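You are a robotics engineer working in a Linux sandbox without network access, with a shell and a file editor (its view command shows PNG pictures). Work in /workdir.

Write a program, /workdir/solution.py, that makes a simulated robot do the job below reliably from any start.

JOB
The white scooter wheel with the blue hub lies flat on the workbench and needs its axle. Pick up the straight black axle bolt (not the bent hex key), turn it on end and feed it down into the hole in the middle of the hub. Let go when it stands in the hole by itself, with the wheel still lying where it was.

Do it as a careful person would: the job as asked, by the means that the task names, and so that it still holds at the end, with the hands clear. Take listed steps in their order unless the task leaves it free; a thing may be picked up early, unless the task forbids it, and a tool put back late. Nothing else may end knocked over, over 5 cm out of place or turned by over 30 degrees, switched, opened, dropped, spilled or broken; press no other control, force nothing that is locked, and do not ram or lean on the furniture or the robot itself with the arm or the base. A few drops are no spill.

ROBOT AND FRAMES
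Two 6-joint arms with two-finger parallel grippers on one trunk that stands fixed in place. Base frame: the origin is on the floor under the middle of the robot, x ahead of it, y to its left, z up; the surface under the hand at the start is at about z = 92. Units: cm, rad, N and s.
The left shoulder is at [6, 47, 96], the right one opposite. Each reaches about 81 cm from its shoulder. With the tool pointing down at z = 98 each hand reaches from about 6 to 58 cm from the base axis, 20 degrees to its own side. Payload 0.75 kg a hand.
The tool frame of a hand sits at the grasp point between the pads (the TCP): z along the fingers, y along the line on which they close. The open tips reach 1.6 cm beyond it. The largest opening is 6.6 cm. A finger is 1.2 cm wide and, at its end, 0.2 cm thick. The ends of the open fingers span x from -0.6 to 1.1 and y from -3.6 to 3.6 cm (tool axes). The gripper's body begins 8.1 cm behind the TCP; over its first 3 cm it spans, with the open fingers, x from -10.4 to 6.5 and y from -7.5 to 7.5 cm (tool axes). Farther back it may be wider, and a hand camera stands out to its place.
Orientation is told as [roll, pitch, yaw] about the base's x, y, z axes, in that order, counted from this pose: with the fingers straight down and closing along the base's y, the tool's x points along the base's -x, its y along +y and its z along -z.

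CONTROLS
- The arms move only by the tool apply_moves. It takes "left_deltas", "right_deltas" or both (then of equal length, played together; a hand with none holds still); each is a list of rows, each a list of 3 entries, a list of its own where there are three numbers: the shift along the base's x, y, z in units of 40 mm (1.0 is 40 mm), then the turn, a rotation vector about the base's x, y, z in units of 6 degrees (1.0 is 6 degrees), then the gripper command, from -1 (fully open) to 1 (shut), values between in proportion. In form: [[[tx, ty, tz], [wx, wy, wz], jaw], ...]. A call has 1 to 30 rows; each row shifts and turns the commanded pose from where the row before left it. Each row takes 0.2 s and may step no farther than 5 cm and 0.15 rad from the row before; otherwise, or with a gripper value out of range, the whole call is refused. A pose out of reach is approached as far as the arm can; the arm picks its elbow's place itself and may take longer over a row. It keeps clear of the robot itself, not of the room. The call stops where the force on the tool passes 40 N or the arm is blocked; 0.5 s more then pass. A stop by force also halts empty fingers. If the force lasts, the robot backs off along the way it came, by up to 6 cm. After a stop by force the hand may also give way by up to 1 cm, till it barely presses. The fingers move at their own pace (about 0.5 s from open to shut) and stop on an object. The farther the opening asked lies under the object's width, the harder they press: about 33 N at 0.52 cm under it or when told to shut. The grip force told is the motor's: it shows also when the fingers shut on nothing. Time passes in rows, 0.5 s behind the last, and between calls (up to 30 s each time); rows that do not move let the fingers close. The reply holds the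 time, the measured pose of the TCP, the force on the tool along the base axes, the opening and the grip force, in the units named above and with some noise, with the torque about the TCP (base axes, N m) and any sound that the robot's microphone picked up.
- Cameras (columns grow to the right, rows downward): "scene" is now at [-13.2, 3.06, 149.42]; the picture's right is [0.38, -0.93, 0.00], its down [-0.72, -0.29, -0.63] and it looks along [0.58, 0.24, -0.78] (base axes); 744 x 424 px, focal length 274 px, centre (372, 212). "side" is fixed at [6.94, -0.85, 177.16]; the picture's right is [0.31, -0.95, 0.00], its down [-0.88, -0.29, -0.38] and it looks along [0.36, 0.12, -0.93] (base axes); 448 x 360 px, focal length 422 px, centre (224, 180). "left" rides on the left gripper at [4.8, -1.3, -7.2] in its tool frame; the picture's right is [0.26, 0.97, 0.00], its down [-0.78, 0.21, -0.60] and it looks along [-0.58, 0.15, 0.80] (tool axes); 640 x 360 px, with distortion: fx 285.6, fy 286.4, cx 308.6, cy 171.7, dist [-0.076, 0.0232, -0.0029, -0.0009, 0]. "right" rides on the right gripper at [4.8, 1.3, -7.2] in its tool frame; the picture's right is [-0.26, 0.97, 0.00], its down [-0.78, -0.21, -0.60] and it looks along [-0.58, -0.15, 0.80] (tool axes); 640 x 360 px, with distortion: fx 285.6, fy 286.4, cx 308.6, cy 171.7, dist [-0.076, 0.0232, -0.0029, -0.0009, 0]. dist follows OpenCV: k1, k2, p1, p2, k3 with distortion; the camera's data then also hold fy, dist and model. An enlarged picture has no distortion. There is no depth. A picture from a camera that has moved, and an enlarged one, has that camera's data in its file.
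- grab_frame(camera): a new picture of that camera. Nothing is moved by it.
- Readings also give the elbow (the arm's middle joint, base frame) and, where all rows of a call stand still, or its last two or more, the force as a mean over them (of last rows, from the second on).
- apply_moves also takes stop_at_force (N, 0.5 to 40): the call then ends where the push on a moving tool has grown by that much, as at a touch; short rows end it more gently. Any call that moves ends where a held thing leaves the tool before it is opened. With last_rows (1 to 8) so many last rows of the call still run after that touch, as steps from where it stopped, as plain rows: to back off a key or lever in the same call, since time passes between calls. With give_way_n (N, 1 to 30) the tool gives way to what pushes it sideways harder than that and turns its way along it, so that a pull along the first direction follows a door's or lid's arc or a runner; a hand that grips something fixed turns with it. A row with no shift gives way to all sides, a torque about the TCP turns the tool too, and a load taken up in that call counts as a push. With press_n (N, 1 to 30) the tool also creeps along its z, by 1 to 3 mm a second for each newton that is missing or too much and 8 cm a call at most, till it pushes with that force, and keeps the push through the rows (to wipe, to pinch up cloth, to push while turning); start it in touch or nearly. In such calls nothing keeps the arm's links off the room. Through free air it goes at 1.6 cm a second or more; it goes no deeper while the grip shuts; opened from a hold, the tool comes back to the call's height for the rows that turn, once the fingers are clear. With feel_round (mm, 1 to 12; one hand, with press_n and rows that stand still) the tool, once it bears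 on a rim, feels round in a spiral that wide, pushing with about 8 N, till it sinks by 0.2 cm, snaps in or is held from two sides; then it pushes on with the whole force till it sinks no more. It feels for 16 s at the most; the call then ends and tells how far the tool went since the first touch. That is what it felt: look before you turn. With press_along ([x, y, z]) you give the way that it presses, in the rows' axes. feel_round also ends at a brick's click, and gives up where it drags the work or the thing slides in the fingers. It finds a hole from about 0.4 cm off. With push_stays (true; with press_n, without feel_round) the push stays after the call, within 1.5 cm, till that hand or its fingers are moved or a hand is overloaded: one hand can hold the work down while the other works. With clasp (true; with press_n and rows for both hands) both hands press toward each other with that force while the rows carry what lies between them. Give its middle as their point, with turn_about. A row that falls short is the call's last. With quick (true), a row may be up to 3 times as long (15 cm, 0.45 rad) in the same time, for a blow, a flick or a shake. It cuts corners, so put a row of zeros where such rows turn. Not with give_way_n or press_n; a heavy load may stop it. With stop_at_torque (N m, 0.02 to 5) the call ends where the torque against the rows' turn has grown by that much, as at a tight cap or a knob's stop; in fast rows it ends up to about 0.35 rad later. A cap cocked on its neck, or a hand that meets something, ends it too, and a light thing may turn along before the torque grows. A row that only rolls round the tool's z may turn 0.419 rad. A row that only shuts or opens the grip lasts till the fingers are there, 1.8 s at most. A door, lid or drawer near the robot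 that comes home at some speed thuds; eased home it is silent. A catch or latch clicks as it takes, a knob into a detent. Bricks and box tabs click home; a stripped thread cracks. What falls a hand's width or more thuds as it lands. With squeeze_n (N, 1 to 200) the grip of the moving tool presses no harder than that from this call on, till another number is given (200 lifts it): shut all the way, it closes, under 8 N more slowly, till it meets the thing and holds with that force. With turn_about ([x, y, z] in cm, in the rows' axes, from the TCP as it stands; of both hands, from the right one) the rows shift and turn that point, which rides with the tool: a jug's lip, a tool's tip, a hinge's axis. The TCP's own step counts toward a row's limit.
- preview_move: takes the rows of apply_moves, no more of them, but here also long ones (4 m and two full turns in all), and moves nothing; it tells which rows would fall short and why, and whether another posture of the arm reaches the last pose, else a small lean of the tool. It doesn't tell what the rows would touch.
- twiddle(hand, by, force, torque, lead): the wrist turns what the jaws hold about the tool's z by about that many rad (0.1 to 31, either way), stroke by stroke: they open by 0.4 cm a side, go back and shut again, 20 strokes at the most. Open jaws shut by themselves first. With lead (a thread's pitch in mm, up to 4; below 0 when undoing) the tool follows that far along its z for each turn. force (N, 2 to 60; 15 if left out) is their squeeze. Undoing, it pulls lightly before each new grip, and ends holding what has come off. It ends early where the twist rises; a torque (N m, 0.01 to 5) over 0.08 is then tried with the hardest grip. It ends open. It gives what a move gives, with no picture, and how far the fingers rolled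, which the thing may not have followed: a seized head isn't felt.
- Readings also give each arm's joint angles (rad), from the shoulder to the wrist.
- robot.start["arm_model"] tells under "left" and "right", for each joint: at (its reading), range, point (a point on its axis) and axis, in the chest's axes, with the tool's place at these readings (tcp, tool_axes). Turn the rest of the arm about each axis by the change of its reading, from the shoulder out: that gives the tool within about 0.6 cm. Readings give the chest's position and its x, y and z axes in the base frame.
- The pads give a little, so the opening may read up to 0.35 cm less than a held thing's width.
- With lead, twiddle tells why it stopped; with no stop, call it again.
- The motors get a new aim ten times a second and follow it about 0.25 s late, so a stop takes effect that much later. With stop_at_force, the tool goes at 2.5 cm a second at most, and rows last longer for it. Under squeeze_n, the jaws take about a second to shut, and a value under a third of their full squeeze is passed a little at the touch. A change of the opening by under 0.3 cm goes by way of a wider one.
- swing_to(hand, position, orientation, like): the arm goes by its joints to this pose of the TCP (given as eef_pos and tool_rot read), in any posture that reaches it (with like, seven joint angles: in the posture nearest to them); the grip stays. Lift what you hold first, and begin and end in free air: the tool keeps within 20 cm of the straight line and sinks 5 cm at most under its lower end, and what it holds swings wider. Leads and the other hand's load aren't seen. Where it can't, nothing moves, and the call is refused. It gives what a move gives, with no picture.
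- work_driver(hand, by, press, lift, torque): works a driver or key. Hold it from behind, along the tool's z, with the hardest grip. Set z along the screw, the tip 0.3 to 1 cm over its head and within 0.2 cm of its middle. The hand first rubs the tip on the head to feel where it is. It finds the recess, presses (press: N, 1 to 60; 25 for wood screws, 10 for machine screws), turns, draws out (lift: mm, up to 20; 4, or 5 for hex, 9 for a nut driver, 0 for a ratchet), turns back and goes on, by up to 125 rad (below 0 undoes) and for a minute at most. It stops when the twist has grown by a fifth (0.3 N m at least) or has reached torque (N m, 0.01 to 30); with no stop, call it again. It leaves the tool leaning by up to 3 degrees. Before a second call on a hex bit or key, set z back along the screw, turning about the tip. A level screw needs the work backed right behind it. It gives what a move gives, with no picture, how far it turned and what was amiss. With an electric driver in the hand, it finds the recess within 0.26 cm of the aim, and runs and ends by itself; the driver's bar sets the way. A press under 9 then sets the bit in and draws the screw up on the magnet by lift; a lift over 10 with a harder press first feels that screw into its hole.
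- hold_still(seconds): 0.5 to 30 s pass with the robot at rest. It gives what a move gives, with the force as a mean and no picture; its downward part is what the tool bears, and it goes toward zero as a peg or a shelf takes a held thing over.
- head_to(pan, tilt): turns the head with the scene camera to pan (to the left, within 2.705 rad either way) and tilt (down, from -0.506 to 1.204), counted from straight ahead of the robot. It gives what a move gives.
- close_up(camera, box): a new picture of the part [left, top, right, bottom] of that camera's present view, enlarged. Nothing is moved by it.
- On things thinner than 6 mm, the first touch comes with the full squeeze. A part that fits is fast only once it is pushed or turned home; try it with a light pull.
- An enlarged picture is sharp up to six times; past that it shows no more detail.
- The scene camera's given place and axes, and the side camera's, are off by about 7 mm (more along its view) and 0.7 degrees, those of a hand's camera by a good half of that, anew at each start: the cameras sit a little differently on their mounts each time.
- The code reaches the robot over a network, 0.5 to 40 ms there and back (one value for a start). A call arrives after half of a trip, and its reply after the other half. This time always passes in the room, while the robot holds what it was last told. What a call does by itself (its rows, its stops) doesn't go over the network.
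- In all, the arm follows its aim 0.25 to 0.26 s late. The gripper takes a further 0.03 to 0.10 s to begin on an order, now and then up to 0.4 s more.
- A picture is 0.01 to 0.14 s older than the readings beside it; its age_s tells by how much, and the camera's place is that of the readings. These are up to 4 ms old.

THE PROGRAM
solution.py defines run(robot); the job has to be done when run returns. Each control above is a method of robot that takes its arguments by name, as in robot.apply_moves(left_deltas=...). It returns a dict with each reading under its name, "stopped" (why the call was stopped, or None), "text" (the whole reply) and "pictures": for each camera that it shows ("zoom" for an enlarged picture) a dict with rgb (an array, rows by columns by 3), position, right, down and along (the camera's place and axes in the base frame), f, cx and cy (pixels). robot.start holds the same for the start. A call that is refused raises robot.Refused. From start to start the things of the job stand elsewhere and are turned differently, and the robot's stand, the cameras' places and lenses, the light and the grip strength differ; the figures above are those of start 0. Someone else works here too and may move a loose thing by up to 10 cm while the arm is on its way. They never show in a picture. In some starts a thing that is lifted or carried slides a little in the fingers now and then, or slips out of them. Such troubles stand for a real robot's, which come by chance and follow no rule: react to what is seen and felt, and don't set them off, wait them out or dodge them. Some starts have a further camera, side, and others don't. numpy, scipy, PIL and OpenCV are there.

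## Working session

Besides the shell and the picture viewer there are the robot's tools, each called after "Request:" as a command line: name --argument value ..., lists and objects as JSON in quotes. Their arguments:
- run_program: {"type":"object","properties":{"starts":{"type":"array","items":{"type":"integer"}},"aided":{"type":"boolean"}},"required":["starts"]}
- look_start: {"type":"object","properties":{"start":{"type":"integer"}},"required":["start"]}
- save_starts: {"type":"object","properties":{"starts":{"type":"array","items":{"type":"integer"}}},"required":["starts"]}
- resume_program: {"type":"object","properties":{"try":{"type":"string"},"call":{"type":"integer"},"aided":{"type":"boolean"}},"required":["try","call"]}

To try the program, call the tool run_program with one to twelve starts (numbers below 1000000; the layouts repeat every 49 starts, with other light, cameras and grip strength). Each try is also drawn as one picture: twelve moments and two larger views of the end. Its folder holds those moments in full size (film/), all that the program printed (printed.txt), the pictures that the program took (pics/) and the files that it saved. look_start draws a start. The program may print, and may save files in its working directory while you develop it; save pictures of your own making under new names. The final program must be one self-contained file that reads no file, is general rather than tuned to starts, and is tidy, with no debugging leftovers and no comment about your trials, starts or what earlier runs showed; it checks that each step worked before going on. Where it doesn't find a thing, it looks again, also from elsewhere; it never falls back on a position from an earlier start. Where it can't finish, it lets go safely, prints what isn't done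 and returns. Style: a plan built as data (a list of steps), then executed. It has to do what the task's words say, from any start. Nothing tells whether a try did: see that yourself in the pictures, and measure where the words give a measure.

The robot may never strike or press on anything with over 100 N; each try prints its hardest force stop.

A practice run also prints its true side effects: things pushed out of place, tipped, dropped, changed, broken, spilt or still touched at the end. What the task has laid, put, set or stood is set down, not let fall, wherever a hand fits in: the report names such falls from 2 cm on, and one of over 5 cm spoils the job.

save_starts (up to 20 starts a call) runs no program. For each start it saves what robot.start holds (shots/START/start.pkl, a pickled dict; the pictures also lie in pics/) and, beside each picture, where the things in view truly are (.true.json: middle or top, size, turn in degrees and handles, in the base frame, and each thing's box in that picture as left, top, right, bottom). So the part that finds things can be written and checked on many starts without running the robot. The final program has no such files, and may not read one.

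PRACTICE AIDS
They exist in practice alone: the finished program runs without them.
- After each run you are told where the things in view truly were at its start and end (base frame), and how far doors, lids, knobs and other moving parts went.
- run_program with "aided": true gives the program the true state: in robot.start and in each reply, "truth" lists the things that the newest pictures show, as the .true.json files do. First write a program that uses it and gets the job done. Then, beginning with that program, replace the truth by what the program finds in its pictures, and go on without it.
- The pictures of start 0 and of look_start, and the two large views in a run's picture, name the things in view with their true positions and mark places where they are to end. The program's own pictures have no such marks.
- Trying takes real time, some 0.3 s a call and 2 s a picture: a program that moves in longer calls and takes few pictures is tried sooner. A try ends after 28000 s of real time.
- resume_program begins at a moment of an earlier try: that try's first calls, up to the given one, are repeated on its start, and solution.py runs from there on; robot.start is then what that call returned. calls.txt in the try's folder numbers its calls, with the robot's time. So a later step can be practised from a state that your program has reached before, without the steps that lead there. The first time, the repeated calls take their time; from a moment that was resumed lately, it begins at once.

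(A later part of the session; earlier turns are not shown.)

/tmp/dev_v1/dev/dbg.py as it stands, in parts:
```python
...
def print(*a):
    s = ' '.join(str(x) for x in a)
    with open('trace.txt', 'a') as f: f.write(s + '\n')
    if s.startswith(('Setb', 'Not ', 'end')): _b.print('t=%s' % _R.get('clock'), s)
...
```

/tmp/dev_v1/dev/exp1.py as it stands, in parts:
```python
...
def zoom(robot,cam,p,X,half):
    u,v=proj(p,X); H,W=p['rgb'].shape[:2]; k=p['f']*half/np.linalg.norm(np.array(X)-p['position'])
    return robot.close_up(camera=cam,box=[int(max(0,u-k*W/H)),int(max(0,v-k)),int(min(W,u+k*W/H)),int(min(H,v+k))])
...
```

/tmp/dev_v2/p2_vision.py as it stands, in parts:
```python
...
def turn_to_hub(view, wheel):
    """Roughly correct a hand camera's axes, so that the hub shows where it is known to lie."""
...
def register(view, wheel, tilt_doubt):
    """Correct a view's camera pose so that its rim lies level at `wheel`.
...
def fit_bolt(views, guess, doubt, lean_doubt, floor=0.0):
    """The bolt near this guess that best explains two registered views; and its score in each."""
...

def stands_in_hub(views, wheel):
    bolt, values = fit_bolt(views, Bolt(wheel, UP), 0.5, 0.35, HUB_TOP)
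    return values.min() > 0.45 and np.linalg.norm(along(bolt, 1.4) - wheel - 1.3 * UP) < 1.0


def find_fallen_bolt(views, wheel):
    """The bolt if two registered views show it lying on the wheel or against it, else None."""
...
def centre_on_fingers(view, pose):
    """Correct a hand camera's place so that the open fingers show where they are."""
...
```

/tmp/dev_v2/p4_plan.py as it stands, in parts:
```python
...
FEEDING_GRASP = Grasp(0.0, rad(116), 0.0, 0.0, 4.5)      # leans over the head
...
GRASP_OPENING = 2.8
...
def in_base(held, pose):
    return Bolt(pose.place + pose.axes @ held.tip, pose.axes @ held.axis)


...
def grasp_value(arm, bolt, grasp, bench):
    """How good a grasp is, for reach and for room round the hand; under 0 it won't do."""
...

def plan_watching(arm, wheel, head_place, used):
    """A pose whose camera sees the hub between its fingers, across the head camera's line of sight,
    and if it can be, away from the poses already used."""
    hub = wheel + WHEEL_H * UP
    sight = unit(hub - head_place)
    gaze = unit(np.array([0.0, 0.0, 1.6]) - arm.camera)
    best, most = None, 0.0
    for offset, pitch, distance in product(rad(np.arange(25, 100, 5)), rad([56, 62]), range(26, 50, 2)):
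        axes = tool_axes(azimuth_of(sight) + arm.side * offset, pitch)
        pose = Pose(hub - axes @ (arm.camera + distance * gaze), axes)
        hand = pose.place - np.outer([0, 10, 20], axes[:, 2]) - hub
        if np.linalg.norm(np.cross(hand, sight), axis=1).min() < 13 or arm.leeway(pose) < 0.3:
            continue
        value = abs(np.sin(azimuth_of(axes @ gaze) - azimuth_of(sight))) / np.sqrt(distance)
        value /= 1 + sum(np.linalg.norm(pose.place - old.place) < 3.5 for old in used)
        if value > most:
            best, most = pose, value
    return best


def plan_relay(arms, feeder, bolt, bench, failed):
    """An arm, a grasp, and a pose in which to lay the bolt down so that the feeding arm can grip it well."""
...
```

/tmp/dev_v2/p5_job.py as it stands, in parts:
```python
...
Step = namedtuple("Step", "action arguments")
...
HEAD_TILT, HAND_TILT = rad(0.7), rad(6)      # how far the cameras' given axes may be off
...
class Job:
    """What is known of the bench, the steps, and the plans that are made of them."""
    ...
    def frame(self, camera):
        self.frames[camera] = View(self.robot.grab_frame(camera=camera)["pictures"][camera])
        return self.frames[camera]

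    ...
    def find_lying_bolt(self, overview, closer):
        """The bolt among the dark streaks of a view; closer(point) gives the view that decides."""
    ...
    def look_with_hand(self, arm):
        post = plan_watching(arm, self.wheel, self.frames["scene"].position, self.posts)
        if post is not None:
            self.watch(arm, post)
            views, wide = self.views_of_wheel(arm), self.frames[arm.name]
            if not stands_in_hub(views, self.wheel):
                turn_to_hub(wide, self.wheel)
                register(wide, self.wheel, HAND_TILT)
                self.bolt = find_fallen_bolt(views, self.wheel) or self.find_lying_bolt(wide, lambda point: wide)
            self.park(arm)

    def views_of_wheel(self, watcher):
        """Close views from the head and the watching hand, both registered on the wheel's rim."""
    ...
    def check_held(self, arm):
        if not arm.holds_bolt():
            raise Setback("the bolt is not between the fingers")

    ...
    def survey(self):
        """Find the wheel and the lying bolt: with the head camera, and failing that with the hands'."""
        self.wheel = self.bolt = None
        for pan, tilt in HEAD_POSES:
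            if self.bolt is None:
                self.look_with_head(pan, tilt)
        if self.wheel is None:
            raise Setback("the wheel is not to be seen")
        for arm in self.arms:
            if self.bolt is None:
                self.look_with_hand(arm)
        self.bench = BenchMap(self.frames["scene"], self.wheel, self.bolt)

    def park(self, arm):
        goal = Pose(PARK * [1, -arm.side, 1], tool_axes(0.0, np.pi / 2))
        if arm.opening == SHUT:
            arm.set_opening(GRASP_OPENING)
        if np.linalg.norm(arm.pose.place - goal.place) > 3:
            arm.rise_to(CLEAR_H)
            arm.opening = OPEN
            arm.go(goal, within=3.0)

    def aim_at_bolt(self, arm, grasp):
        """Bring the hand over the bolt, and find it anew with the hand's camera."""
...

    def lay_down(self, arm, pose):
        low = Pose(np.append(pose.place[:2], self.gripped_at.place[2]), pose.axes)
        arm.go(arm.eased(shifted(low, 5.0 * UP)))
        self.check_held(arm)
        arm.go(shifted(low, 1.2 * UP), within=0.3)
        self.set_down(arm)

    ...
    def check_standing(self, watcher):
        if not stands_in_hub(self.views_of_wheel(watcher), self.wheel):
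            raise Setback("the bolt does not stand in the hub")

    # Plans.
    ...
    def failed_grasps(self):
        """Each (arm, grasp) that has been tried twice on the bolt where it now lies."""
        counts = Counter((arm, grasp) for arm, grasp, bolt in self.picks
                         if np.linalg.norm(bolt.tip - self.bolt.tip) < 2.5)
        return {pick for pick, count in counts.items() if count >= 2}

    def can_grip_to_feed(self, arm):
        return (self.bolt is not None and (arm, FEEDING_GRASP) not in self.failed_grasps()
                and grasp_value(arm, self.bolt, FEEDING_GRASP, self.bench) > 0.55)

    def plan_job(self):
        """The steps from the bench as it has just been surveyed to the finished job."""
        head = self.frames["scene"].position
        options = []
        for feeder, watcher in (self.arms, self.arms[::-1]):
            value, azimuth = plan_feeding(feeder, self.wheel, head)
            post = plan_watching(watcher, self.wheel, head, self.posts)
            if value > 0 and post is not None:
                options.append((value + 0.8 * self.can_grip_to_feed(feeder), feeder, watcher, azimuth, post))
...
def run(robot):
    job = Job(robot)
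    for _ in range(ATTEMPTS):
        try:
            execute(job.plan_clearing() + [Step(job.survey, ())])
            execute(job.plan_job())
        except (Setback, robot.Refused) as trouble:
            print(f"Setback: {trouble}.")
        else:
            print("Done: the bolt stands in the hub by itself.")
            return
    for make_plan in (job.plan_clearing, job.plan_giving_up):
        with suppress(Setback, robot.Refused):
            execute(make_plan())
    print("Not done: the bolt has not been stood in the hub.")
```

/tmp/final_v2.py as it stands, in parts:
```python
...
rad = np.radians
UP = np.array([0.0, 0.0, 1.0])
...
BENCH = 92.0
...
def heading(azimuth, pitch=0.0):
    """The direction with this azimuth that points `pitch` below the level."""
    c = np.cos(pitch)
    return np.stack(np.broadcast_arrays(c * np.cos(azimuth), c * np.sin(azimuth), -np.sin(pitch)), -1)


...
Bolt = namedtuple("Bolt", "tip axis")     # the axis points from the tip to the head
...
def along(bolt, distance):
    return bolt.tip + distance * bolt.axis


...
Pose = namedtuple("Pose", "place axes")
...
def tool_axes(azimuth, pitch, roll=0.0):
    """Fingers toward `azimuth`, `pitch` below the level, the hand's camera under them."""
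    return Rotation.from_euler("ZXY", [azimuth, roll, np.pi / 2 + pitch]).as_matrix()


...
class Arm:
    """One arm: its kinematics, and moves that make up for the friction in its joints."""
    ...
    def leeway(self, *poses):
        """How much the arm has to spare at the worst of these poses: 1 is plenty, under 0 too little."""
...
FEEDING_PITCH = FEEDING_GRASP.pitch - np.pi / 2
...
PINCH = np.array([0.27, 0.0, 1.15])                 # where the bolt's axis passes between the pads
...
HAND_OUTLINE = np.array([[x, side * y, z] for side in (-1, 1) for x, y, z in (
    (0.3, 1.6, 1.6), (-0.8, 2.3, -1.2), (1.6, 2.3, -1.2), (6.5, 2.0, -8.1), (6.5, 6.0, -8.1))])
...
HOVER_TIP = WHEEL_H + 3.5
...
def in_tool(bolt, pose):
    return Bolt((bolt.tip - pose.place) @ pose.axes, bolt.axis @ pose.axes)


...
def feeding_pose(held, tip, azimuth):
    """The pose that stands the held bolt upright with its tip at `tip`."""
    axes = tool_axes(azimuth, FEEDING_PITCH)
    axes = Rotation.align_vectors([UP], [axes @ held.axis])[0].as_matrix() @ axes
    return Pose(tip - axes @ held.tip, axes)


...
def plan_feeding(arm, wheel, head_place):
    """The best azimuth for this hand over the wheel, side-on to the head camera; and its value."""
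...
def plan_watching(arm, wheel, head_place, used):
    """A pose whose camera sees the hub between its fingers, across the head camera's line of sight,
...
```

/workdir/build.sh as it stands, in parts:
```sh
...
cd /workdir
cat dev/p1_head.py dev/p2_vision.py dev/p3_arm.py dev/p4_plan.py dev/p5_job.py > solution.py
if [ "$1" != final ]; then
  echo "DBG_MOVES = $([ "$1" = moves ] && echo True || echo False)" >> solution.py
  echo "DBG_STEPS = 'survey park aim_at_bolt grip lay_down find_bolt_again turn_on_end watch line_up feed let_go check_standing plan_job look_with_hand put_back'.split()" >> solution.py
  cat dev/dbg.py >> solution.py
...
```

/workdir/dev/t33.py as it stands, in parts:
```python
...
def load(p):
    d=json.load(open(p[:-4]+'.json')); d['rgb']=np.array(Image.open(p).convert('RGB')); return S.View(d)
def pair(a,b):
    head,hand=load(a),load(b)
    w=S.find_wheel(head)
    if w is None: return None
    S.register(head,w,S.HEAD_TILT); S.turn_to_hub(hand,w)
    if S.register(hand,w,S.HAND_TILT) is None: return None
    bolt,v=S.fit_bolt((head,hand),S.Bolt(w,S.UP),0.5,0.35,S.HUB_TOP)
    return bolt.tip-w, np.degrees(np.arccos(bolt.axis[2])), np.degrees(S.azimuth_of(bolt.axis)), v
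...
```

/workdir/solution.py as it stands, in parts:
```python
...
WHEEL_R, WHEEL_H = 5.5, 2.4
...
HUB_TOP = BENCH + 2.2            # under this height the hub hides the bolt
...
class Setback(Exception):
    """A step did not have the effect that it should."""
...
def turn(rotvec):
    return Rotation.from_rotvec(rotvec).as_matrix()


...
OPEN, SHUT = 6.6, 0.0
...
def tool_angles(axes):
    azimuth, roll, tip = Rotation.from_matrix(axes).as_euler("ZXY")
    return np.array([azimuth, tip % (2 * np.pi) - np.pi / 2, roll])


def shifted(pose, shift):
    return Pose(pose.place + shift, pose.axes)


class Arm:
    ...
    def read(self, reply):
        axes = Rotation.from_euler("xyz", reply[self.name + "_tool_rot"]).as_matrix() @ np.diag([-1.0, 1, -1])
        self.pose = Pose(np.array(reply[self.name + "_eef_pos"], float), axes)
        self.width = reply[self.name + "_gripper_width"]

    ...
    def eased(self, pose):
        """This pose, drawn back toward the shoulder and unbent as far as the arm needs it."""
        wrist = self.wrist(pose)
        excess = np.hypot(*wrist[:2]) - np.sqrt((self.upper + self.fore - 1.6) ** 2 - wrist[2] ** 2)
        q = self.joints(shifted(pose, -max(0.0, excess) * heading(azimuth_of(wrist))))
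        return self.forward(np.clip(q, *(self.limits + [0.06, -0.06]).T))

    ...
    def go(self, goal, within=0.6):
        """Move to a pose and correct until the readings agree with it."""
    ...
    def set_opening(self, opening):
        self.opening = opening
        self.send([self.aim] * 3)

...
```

```bash
cd /workdir && ls runs/032_start240/pics; for n in 062 063; do cat runs/031_start240/pics/${n}_zoom.json; echo; done; for f in runs/032_start240/pics/*zoom.json; do cat $f; echo; done; python - <<'E'
from PIL import Image
import glob
fs=sorted(glob.glob('/workdir/runs/032_start240/pics/*zoom.png'))
print(fs)
out=Image.new('RGB',(1500,430*((len(fs)+1)//2)))
for k,f in enumerate(fs): out.paste(Image.open(f),(750*(k%2),430*(k//2)))
out.save('/tmp/a.png')
E
```

```text
064_zoom.json
064_zoom.png
065_zoom.json
065_zoom.png
066_zoom.json
066_zoom.png
{"position": [-11.96, -0.01, 150.39], "right": [-0.0009, -1.0, 0.0], "down": [-0.7025, 0.0006, -0.7117], "along": [0.7117, -0.0007, -0.7025], "f": 2042.4, "cx": 920.4, "cy": 353.9, "age_s": 0.043}
{"position": [42.57, -8.92, 111.15], "right": [-0.9451, 0.2978, 0.1345], "down": [0.2216, 0.2821, 0.9334], "along": [0.24, 0.912, -0.3327], "f": 720.0, "cx": 327.6, "cy": 226.5, "age_s": 0.032}
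{"position": [42.65, -8.91, 111.0], "right": [-0.9442, 0.2997, 0.1366], "down": [0.225, 0.2839, 0.9321], "along": [0.2406, 0.9108, -0.3355], "f": 720.0, "cx": 327.6, "cy": 226.5, "age_s": 0.015}
{"position": [-11.96, -0.01, 150.39], "right": [-0.0009, -1.0, 0.0], "down": [-0.7025, 0.0006, -0.7117], "along": [0.7117, -0.0007, -0.7025], "f": 1980.8, "cx": 907.6, "cy": 386.8, "age_s": 0.022}
{"position": [42.65, -8.91, 111.01], "right": [-0.9442, 0.2997, 0.1366], "down": [0.225, 0.2839, 0.9321], "along": [0.2406, 0.9108, -0.3355], "f": 684.9, "cx": 265.4, "cy": 174.9, "age_s": 0.018}
['/workdir/runs/032_start240/pics/064_zoom.png', '/workdir/runs/032_start240/pics/065_zoom.png', '/workdir/runs/032_start240/pics/066_zoom.png']
```

View /tmp/a.png

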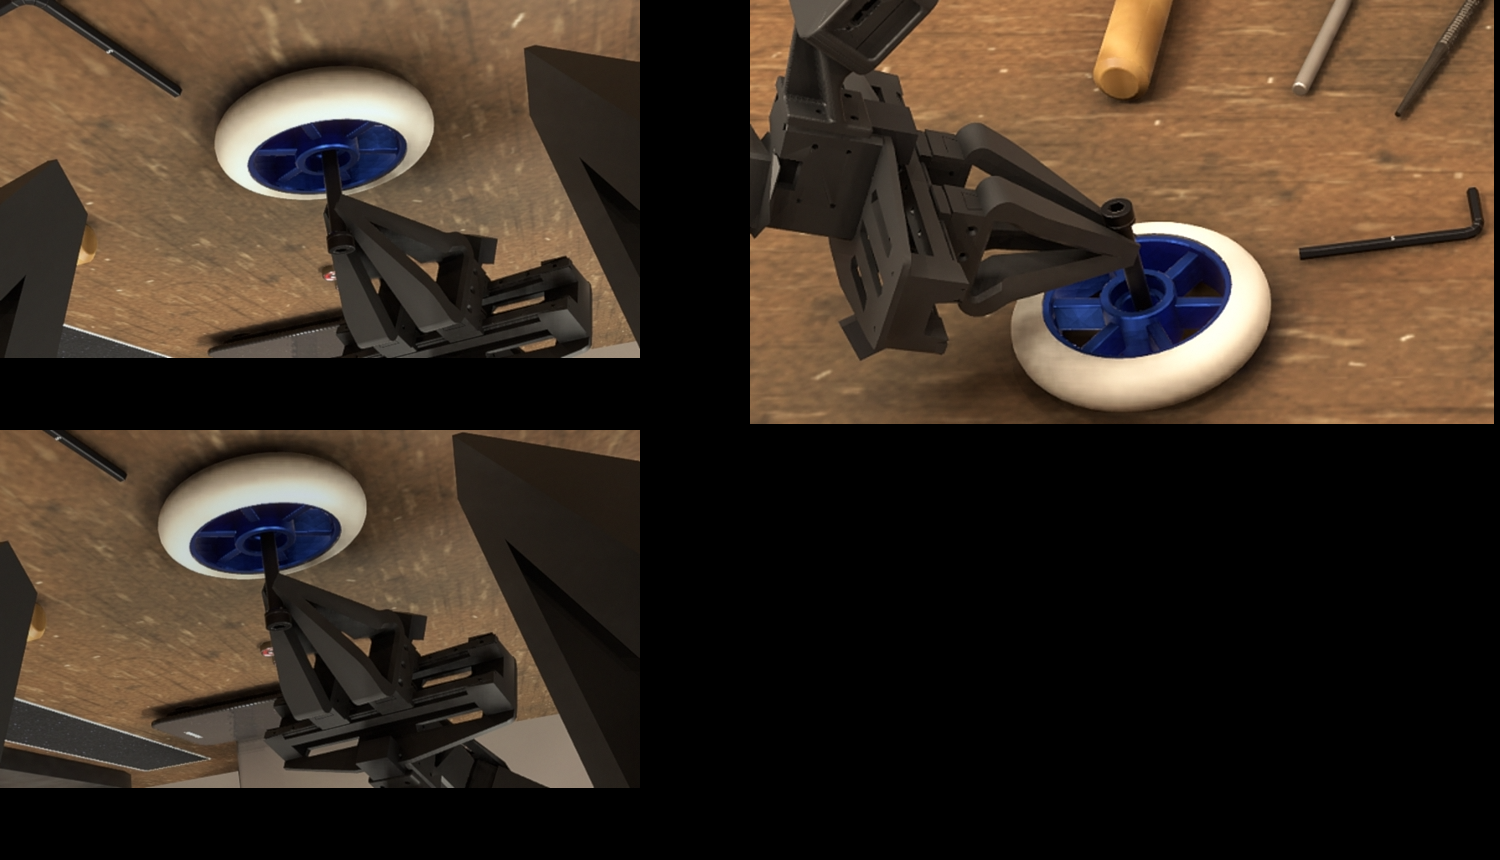

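```bash
cd /workdir && python - <<'E'
import sys; sys.path.insert(0,'dev')
from t33 import *
np.set_printoptions(suppress=True,precision=2)
print(pair('runs/032_start240/pics/065_zoom.png','runs/032_start240/pics/066_zoom.png'))
print(pair('runs/032_start240/pics/065_zoom.png','runs/032_start240/pics/064_zoom.png'))
E
grep -h -A14 " feed " runs/02[2-7]*/trace.txt | grep -E "fit_bolt|let_go" | cut -c1-260 | head -40
```

```text
(array([-0.17, -0.32,  0.17]), np.float64(3.0420916558867965), np.float64(91.14539122310889), array([0.51, 0.47], dtype=float32))
(array([-0.15, -0.31,  0.2 ]), np.float64(3.194559964282222), np.float64(92.99233819304196), array([0.5 , 0.48], dtype=float32))
    145 fit_bolt B(mid [50.47 12.4  95.42] tip [50.44 12.41 92.02] az 163.6 lean 0.6) -> B(mid [50.49 12.4  95.61] tip [50.52 12.44 92.21] az 46.4 lean 0.7) [0.49 0.35] | true (([50.1, 12.1, 95.5], -120.0, 90), [50.0, 12.0, 93.2])
```

```bash
cd /workdir && cat > dev/t34.py <<'E'
import sys, json, glob, pickle, types
import numpy as np
import importlib.util
spec=importlib.util.spec_from_file_location('S','/tmp/final_v2.py'); S=importlib.util.module_from_spec(spec); spec.loader.exec_module(S)
globals().update({k:v for k,v in vars(S).items() if not k.startswith('__')})
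seen=set()
for d in sorted(glob.glob('shots/*')):
    st=pickle.load(open(d+'/start.pkl','rb'))
    w=None
    for f in glob.glob(d+'/**/*.true.json',recursive=True):
        T=json.load(open(f)); T=T if isinstance(T,list) else T.get('things',T)
        for t in T:
            if 'scooter wheel' in t['name']: w=np.array([*t['centre'][:2],92.0])
    if w is None or tuple(w) in seen: continue
    seen.add(tuple(w))
    robot=types.SimpleNamespace(start=st)
    arms=[Arm(robot,'left'),Arm(robot,'right')]
    head=np.array([-12,0,150.4])
    print('wheel',w)
    for arm,other in (arms,arms[::-1]):
        fv,faz=plan_feeding(arm,w,head)
        post=plan_watching(other,w,head,[])
        row=[]
        for lean_az in range(0,360,20):
            axis=heading(rad(lean_az),-rad(57)); bolt=Bolt(w-0.75*heading(rad(lean_az))+0.2*UP,axis)
            tipped=Rotation.align_vectors([axis],[UP])[0].as_matrix()
            best='--'
            if fv>0 and post is not None:
              for steeper in (0,12,24,36):
                ok=False
                for az in range(0,360,10):
                    axes=tipped@tool_axes(rad(az),FEEDING_PITCH+rad(steeper))
                    poses=[Pose(along(bolt,4.5)-axes@(PINCH+[0,0,b]),axes) for b in (0,5)]
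                    if (poses[0].place+HAND_OUTLINE@axes.T)[:,2].min()<BENCH+2.0: continue
                    held=in_tool(bolt,poses[0])
                    poses+=[feeding_pose(held,w+h*UP,faz) for h in (0,HOVER_TIP)]
                    if arm.leeway(*poses)>0.15: ok=True;break
                if ok: best='%2d'%steeper;break
            row.append(best)
        print('  ',arm.name.ljust(5),'feed %.2f az %4.0f'%(fv,np.degrees(faz)),post is not None,' '.join(row))
E
OMP_NUM_THREADS=1 python dev/t34.py
```

```text
wheel [50.  7. 92.]
   left  feed 1.00 az  -79 True  0  0  0  0  0  0 12 12  0  0  0  0  0  0  0  0  0  0
   right feed 0.72 az   71 True  0 -- -- -- --  0  0  0  0 12 12 -- -- 12 12  0  0  0
wheel [50. 17. 92.]
   left  feed 1.00 az  -70 True  0  0  0  0  0  0  0  0  0  0  0  0  0  0  0  0  0  0
   right feed -0.66 az   80 True -- -- -- -- -- -- -- -- -- -- -- -- -- -- -- -- -- --
wheel [50. -3. 92.]
   left  feed 0.95 az  -78 True  0  0  0  0  0 12 -- -- 12  0  0  0  0  0  0 -- --  0
   right feed 1.00 az   82 True  0  0  0  0  0  0  0  0  0  0 12 12 12  0  0  0  0  0
wheel [55. 12. 92.]
   left  feed 1.00 az  -75 True  0  0  0  0  0  0  0 12 12  0  0  0  0  0  0  0  0  0
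   right feed -0.63 az   80 True -- -- -- -- -- -- -- -- -- -- -- -- -- -- -- -- -- --
wheel [55.  2. 92.]
   left  feed 0.95 az  -73 True  0  0  0  0  0 12 12 -- 12  0  0  0  0  0  0 -- -- --
   right feed 0.75 az   67 True  0 -- -- -- --  0  0  0  0 12 12 -- -- 12  0  0  0  0
wheel [50. 22. 92.]
   left  feed 1.00 az  -65 True  0  0  0  0  0  0  0  0  0  0  0  0  0  0  0  0  0  0
   right feed -1.28 az   80 True -- -- -- -- -- -- -- -- -- -- -- -- -- -- -- -- -- --
wheel [55. 22. 92.]
   left  feed 1.00 az  -67 True  0  0  0  0  0  0  0  0 12  0  0  0  0  0  0  0  0  0
   right feed -1.76 az   78 True -- -- -- -- -- -- -- -- -- -- -- -- -- -- -- -- -- --
wheel [50. 12. 92.]
   left  feed 1.00 az  -74 True  0  0  0  0  0  0  0 12  0  0  0  0  0  0  0  0  0  0
   right feed 0.14 az   71 True -- -- -- -- -- -- --  0 -- -- -- -- -- -- -- --  0  0
wheel [60. -3. 92.]
   left  feed 0.09 az  -62 True -- --  0 -- -- -- -- -- -- -- --  0  0 -- -- -- -- --
   right feed 0.68 az   58 True -- -- -- -- --  0  0  0  0 12 -- -- -- 12  0  0  0  0
wheel [55. -8. 92.]
   left  feed 0.11 az  -67 True -- --  0 -- -- -- -- -- -- -- --  0 -- -- -- -- -- --
   right feed 1.00 az   78 True  0  0  0  0  0  0  0  0  0  0 12 24 12  0  0  0  0  0
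wheel [55. 17. 92.]
   left  feed 1.00 az  -71 True  0  0  0  0  0  0  0 12 12  0  0  0  0  0  0  0  0  0
   right feed -1.07 az   74 True -- -- -- -- -- -- -- -- -- -- -- -- -- -- -- -- -- --
```

```bash
cd /workdir && python - <<'E'
def sub(path, old, new):
    s=open(path).read(); assert s.count(old)==1,(path,old,s.count(old)); open(path,'w').write(s.replace(old,new))

sub('dev/p2_vision.py','''def stands_in_hub(views, wheel):
    bolt, values = fit_bolt(views, Bolt(wheel, UP), 0.5, 0.35, HUB_TOP)
    return values.min() > 0.45 and np.linalg.norm(along(bolt, 1.4) - wheel - 1.3 * UP) < 1.0
''','''def find_bolt_in_hub(views, wheel):
    """The bolt if two registered views show it in the hole, upright or tipped against its wall; else None."""
    waist = wheel + 1.3 * UP
    for axis in [UP, *heading(rad(np.arange(0, 360, 60)), -rad(62))]:
        bolt, values = fit_bolt(views, Bolt(waist - 1.3 * axis, axis), 0.5, 0.2, HUB_TOP)
        if values.min() > 0.45 and np.linalg.norm(along(bolt, 1.4) - waist) < 1.0:
            return bolt
    return None


def is_upright(bolt):
    return bolt.axis[2] > np.cos(rad(8))


def is_on_end(bolt):
    return bolt.axis[2] > np.cos(rad(45))
''')

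sub('dev/p4_plan.py','''def plan_watching(''','''def regrip_pose(bolt, axes, short=0.0):
    """The pose with the pads `short` cm before the shaft of a bolt on end, and clear of its head."""
    station = FEEDING_GRASP.station - 1.5 * (np.arcsin(-axes[:, 2] @ bolt.axis) - FEEDING_PITCH)
    return Pose(along(bolt, station) - axes @ (PINCH + [0.0, 0.0, short]), axes)


def plan_regrip(arm, bolt, wheel, feeding_azimuth):
    """The tool's axes in which to grip a bolt that leans in the hole and feed it anew, or None."""
    tipped = Rotation.align_vectors([bolt.axis], [UP])[0].as_matrix()
    best, most = None, 0.0
    for azimuth, steeper in product(rad(np.arange(0, 360, 10)), rad([0, 8, 16, 24])):
        axes = tipped @ tool_axes(azimuth, FEEDING_PITCH + steeper)
        low = regrip_pose(bolt, axes)
        poses = [feeding_pose(in_tool(bolt, low), wheel + height * UP, feeding_azimuth) for height in (0, HOVER_TIP)]
        leeway = arm.leeway(low, regrip_pose(bolt, axes, 5.0), shifted(low, 4.0 * bolt.axis), *poses)
        room = (low.place + HAND_OUTLINE @ axes.T)[:, 2].min() - BENCH - WHEEL_H
        value = min(2 * leeway, room / 0.6, 1.0) / (1 + 6 * steeper + abs(tool_angles(axes)[2]))
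        if value > most:
            best, most = axes, value
    return best


def plan_watching(''')

sub('dev/p5_job.py','''            if not stands_in_hub(views, self.wheel):
                turn_to_hub(wide, self.wheel)
                register(wide, self.wheel, HAND_TILT)
                self.bolt = find_fallen_bolt(views, self.wheel) or self.find_lying_bolt(wide, lambda point: wide)
''','''            self.bolt = find_bolt_in_hub(views, self.wheel) or find_fallen_bolt(views, self.wheel)
            if self.bolt is None:
                turn_to_hub(wide, self.wheel)
                register(wide, self.wheel, HAND_TILT)
                self.bolt = self.find_lying_bolt(wide, lambda point: wide)
''')
sub('dev/p5_job.py','''        """Find the wheel and the lying bolt: with''','''        """Find the wheel and the bolt: with''')
sub('dev/p5_job.py','''    def lay_down(self, arm, pose):''','''    def draw_out(self, arm, axes):
        """Grip the bolt that leans in the hole, and draw it out along its length."""
        arm.go(arm.eased(shifted(regrip_pose(self.bolt, axes, 5.0), 4.0 * UP)))
        for short, doubt in ((5.0, 0.9), (3.5, 0.4)):
            arm.go(regrip_pose(self.bolt, axes, short))
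            view = self.frame(arm.name)
            centre_on_fingers(view, arm.pose)
            self.bolt, values = fit_bolt([view], self.bolt, doubt, 0.05, HUB_TOP)
            if values.min() < 0.3:
                raise Setback("the bolt is not where it was")
        low = regrip_pose(self.bolt, axes)
        arm.set_opening(GRASP_OPENING)
        arm.go(low, within=0.2)
        arm.set_opening(SHUT)
        self.held = in_tool(self.bolt, low)
        self.check_held(arm)
        arm.go(shifted(arm.pose, 4.0 * self.bolt.axis))
        self.check_held(arm)

    def lay_down(self, arm, pose):''')
sub('dev/p5_job.py','''        if not stands_in_hub(self.views_of_wheel(watcher), self.wheel):
            raise Setback("the bolt does not stand in the hub")
''','''        bolt = find_bolt_in_hub(self.views_of_wheel(watcher), self.wheel)
        if bolt is None:
            raise Setback("the bolt is not in the hole")
        if not is_upright(bolt):
            raise Setback("the bolt leans in the hole")
''')
sub('dev/p5_job.py','''            if self.bolt is None:
                return [Step(self.watch, (watcher, post))] + ending
            feeding = [Step(self.pick_up, (feeder, FEEDING_GRASP)),
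                       Step(self.turn_on_end, (feeder, azimuth)),
                       Step(self.watch, (watcher, post)),
                       Step(self.line_up, (feeder, watcher, azimuth)),
                       Step(self.feed, (feeder, watcher, azimuth)),
                       Step(self.let_go, (feeder,)),
                       Step(self.park, (feeder,))]
            if self.can_grip_to_feed(feeder):
                return feeding + ending
            relay = plan_relay(self.arms, feeder, self.bolt, self.bench, self.failed_grasps())
            if relay is not None:
                arm, grasp, pose = relay
                return [Step(self.pick_up, (arm, grasp)),
                        Step(self.lay_down, (arm, pose)),
                        Step(self.park, (arm,)),
                        Step(self.find_bolt_again, (feeder,))] + feeding + ending
''','''            if self.bolt is None or is_upright(self.bolt):
                return [Step(self.watch, (watcher, post))] + ending
            fetching = self.plan_fetching(feeder, azimuth)
            if fetching:
                return fetching + [Step(self.turn_on_end, (feeder, azimuth)),
                                   Step(self.watch, (watcher, post)),
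                                   Step(self.line_up, (feeder, watcher, azimuth)),
                                   Step(self.feed, (feeder, watcher, azimuth)),
                                   Step(self.let_go, (feeder,)),
                                   Step(self.park, (feeder,))] + ending
''')
sub('dev/p5_job.py','''    def plan_job(self):''','''    def plan_fetching(self, feeder, azimuth):
        """The steps that put the bolt into the feeding hand; none if there is no way."""
        if is_on_end(self.bolt):
            axes = plan_regrip(feeder, self.bolt, self.wheel, azimuth)
            return [] if axes is None else [Step(self.draw_out, (feeder, axes))]
        picking = [Step(self.pick_up, (feeder, FEEDING_GRASP))]
        if self.can_grip_to_feed(feeder):
            return picking
        relay = plan_relay(self.arms, feeder, self.bolt, self.bench, self.failed_grasps())
        if relay is None:
            return []
        arm, grasp, pose = relay
        return [Step(self.pick_up, (arm, grasp)),
                Step(self.lay_down, (arm, pose)),
                Step(self.park, (arm,)),
                Step(self.find_bolt_again, (feeder,))] + picking

    def plan_job(self):''')
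sub('dev/p5_job.py','''        return (self.bolt is not None and (arm, FEEDING_GRASP) not in self.failed_grasps()
                and grasp_value(arm, self.bolt, FEEDING_GRASP, self.bench) > 0.55)
''','''        return (self.bolt is not None and not is_on_end(self.bolt)
                and (arm, FEEDING_GRASP) not in self.failed_grasps()
                and grasp_value(arm, self.bolt, FEEDING_GRASP, self.bench) > 0.55)
''')
sub('dev/p5_job.py','''has not been stood in the hub.''','''has not been stood upright in the hub.''')
E
sed -i 's/look_with_hand put_back/look_with_hand put_back draw_out/' build.sh
cat > dev/topple.py <<'E'


# ======== practice only: tip the bolt over in the hole, to exercise the re-grip
_lg = Job.let_go
_tipped = []
def _tip(self, arm):
    if len(_tipped) >= 2: return _lg(self, arm)
    rng = np.random.default_rng(int(1e4 * abs(self.wheel[1] + self.bolt.tip[0])))
    az = rng.uniform(-np.pi, np.pi)
    _tipped.append(az)
    b = in_base(self.held, arm.pose)
    R = turn(rad(9) * heading(az + np.pi / 2))
    pivot = b.tip + 1.0 * UP
    arm.go(Pose(pivot + R @ (arm.pose.place - pivot) + 0.2 * UP, R @ arm.pose.axes), within=0.3)
    print('TIP toward', np.degrees(az).round())
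    arm.set_opening(6.0)
    arm.set_opening(6.0)
    back = -heading(tool_angles(arm.pose.axes)[0])
    arm.go(shifted(arm.pose, 4.0 * back + 2.0 * UP))
    arm.go(shifted(arm.pose, 3.0 * back + 5.0 * UP))
Job.let_go = _tip
E
./build.sh && cat dev/topple.py >> solution.py && python -m py_compile solution.py && echo built
```

```text
built
```

Request:
run_program --starts '[240,237,232,242]' --aided true

```text
start 240: the program ran to its end; ended at 369 s after 242 calls; force stops 0; side effects: none; picture: runs/036_start240/film.png
truly, at the start (base frame, cm): black axle bolt middle [40.9, 10.9, 92.6], turned 29.0 degrees; white scooter wheel middle [50.0, 22.0, 93.2], turned -90.0 degrees; heat gun switch middle [62.6, -40.2, 97.2], slid to -0.0 (shut 0.0, open 1.4); red wheel bearing middle [56.5, 45.3, 92.3], turned -90.0 degrees; 5 mm hex key middle [57.0, 12.0, 92.2], turned -80.0 degrees; red wheel bearing middle [56.5, 48.9, 92.3], turned -90.0 degrees; heat gun cord middle [64.6, -57.2, 93.0]; heat gun middle [63.8, -33.5, 95.1], turned -90.0 degrees; red wheel bearing middle [56.5, 52.5, 92.3], turned -90.0 degrees
truly, at the end (base frame, cm): black axle bolt middle [49.3, 22.0, 95.4], turned -121.0 degrees; white scooter wheel middle [49.5, 22.1, 93.2], turned -87.0 degrees; red wheel bearing middle [56.5, 45.3, 92.3], turned -90.0 degrees; red wheel bearing middle [56.5, 48.9, 92.3], turned -90.0 degrees; red wheel bearing middle [56.5, 52.5, 92.3], turned -90.0 degrees; heat gun switch middle [62.6, -40.2, 97.2], slid to -0.0 (shut 0.0, open 1.4); parts scale tare button middle [55.4, 60.5, 93.9], slid to -0.0 (shut 0.0, open 0.2); sponge middle [56.0, -17.0, 93.6]
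truly, parts that move: heat gun switch slides from 0 (shut) to 14 (open) mm: -0 at the start, -0 to -0 on the way, -0 at the end; parts scale tare button slides from 0 (shut) to 2 (open) mm: -0 at the start, -0 to -0 on the way, -0 at the end; roller drum turns from 0 (shut) to 360 (open) degrees: -0.2 at the start, -0.2 to -0.2 on the way, -0.2 at the end; cleaner spray trigger turns from 0 (shut) to 20 (open) degrees: -0 at the start, -0 to -0 on the way, -0 at the end
t=67.8 Setback: the bolt is not in the hole.
t=173.1 Setback: the bolt is not in the hole.
t=270.6 Setback: the bolt leans in the hole.
t=369.3 end 242 369.3 (([49.3, 22.0, 95.4], -121.0, 88), [49.5, 22.1, 93.2])

start 237: the program ran to its end; ended at 344 s after 259 calls; force stops 0; side effects: none; picture: runs/036_start237/film.png
truly, at the start (base frame, cm): black axle bolt middle [33.3, 20.1, 92.6], turned -110.0 degrees; white scooter wheel middle [50.0, 22.0, 93.2], turned -90.0 degrees; red wheel bearing middle [56.5, 45.3, 92.3], turned -90.0 degrees; red wheel bearing middle [56.5, 48.9, 92.3], turned -90.0 degrees; red wheel bearing middle [56.5, 52.5, 92.3], turned -90.0 degrees; parts scale tare button middle [55.4, 60.5, 93.9], slid to -0.0 (shut 0.0, open 0.2); heat gun switch middle [62.6, -40.2, 97.2], slid to -0.0 (shut 0.0, open 1.4); heat gun cord middle [64.6, -57.2, 93.0]; heat gun middle [63.8, -33.5, 95.1], turned -90.0 degrees; parts scale middle [64.0, 66.0, 92.9], turned -90.0 degrees; 5 mm hex key middle [57.0, 12.0, 92.2], turned -80.0 degrees
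truly, at the end (base frame, cm): black axle bolt middle [49.5, 22.0, 95.4], turned 173.0 degrees; white scooter wheel middle [49.8, 22.0, 93.2], turned -90.0 degrees; red wheel bearing middle [56.5, 45.3, 92.3], turned -90.0 degrees; red wheel bearing middle [56.5, 48.9, 92.3], turned -90.0 degrees; red wheel bearing middle [56.5, 52.5, 92.3], turned -90.0 degrees; heat gun switch middle [62.6, -40.2, 97.2], slid to -0.0 (shut 0.0, open 1.4); parts scale tare button middle [55.4, 60.5, 93.9], slid to -0.0 (shut 0.0, open 0.2); sponge middle [56.0, -17.0, 93.6]
truly, parts that move: parts scale tare button slides from 0 (shut) to 2 (open) mm: -0 at the start, -0 to -0 on the way, -0 at the end; heat gun switch slides from 0 (shut) to 14 (open) mm: -0 at the start, -0 to -0 on the way, -0 at the end; roller drum turns from 0 (shut) to 360 (open) degrees: -0.2 at the start, -0.2 to -0.2 on the way, -0.2 at the end
t=71.1 Setback: the bolt leans in the hole.
t=139.5 Setback: the left arm has no way to its next pose.
t=232.8 Setback: the bolt leans in the hole.
t=343.8 end 259 343.8 (([49.5, 22.0, 95.4], 173.0, 88), [49.8, 22.0, 93.2])

start 232: the program ran to its end; ended at 491 s after 338 calls; force stops 0; side effects: none; picture: runs/036_start232/film.png
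truly, at the start (base frame, cm): black axle bolt middle [39.5, -0.5, 92.6], turned 39.0 degrees; white scooter wheel middle [50.0, 12.0, 93.2], turned -90.0 degrees; 5 mm hex key middle [57.0, 2.0, 92.2], turned -80.0 degrees; sanding block middle [60.0, -13.0, 93.5], turned -5.0 degrees; sponge middle [56.0, -27.0, 93.6]; red wheel bearing middle [56.5, 35.3, 92.3], turned -90.0 degrees
truly, at the end (base frame, cm): black axle bolt middle [51.3, 12.0, 95.4], turned 110.0 degrees; white scooter wheel middle [51.3, 11.8, 93.2], turned -89.0 degrees; parts scale tare button middle [55.4, 50.5, 93.9], slid to -0.0 (shut 0.0, open 0.2); red wheel bearing middle [56.5, 38.9, 92.3], turned -90.0 degrees; red wheel bearing middle [56.5, 42.5, 92.3], turned -90.0 degrees; red wheel bearing middle [56.5, 35.3, 92.3], turned -90.0 degrees; sponge middle [56.0, -27.0, 93.6]; heat gun switch middle [62.6, -50.2, 97.2], slid to -0.0 (shut 0.0, open 1.4)
truly, parts that move: parts scale tare button slides from 0 (shut) to 2 (open) mm: -0 at the start, -0 to -0 on the way, -0 at the end; heat gun switch slides from 0 (shut) to 14 (open) mm: -0 at the start, -0 to -0 on the way, -0 at the end; roller drum turns from 0 (shut) to 360 (open) degrees: -0.2 at the start, -0.2 to -0.2 on the way, -0.2 at the end
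t=80.1 Setback: the bolt leans in the hole.
t=145.1 Setback: the bolt is not between the fingers.
t=246.8 Setback: the bolt leans in the hole.
t=308.9 Setback: the bolt is not between the fingers.
t=381.8 Setback: the bolt is not between the fingers.
t=491.2 end 338 491.2 (([51.3, 12.0, 95.4], 110.0, 88), [51.3, 11.8, 93.2])

start 242: the program ran to its end; ended at 625 s after 454 calls; force stops 0; side effects: none; picture: runs/036_start242/film.png
truly, at the start (base frame, cm): black axle bolt middle [42.4, -7.1, 92.6], turned 38.0 degrees; white scooter wheel middle [55.0, 2.0, 93.2], turned -90.0 degrees; 5 mm hex key middle [62.0, -8.0, 92.2], turned -80.0 degrees; red wheel bearing middle [61.5, 25.3, 92.3], turned -90.0 degrees; sanding block middle [65.0, -23.0, 93.5], turned -5.0 degrees; red wheel bearing middle [61.5, 28.9, 92.3], turned -90.0 degrees
truly, at the end (base frame, cm): black axle bolt middle [54.8, 2.5, 95.4], turned 106.0 degrees; white scooter wheel middle [54.9, 2.5, 93.2], turned -89.0 degrees; sponge middle [61.0, -37.0, 93.6]; red wheel bearing middle [61.5, 32.5, 92.3], turned -90.0 degrees; red wheel bearing middle [61.5, 28.9, 92.3], turned -90.0 degrees; ultrasonic bath power button middle [58.7, 60.5, 94.6], slid to -0.0 (shut 0.0, open 0.2)
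truly, parts that move: parts scale tare button slides from 0 (shut) to 2 (open) mm: -0 at the start, -0 to -0 on the way, -0 at the end; ultrasonic bath power button slides from 0 (shut) to 2 (open) mm: -0 at the start, -0 to -0 on the way, -0 at the end; roller drum turns from 0 (shut) to 360 (open) degrees: -0.2 at the start, -0.2 to -0.2 on the way, -0.2 at the end; ultrasonic bath timer knob turns from 0 (shut) to 270 (open) degrees: 0 at the start, 0 to 0 on the way, 0 at the end
t=122.9 Setback: the bolt leans in the hole.
t=218.9 Setback: the bolt leans in the hole.
t=278.5 Setback: the bolt is not between the fingers.
t=346.1 Setback: the bolt is not between the fingers.
t=410.7 Setback: the bolt is not between the fingers.
t=469.6 Setback: the bolt is not between the fingers.
t=530.2 Setback: the bolt is not between the fingers.
t=625.2 end 454 625.2 (([54.8, 2.5, 95.4], 106.0, 88), [54.9, 2.5, 93.2])
```

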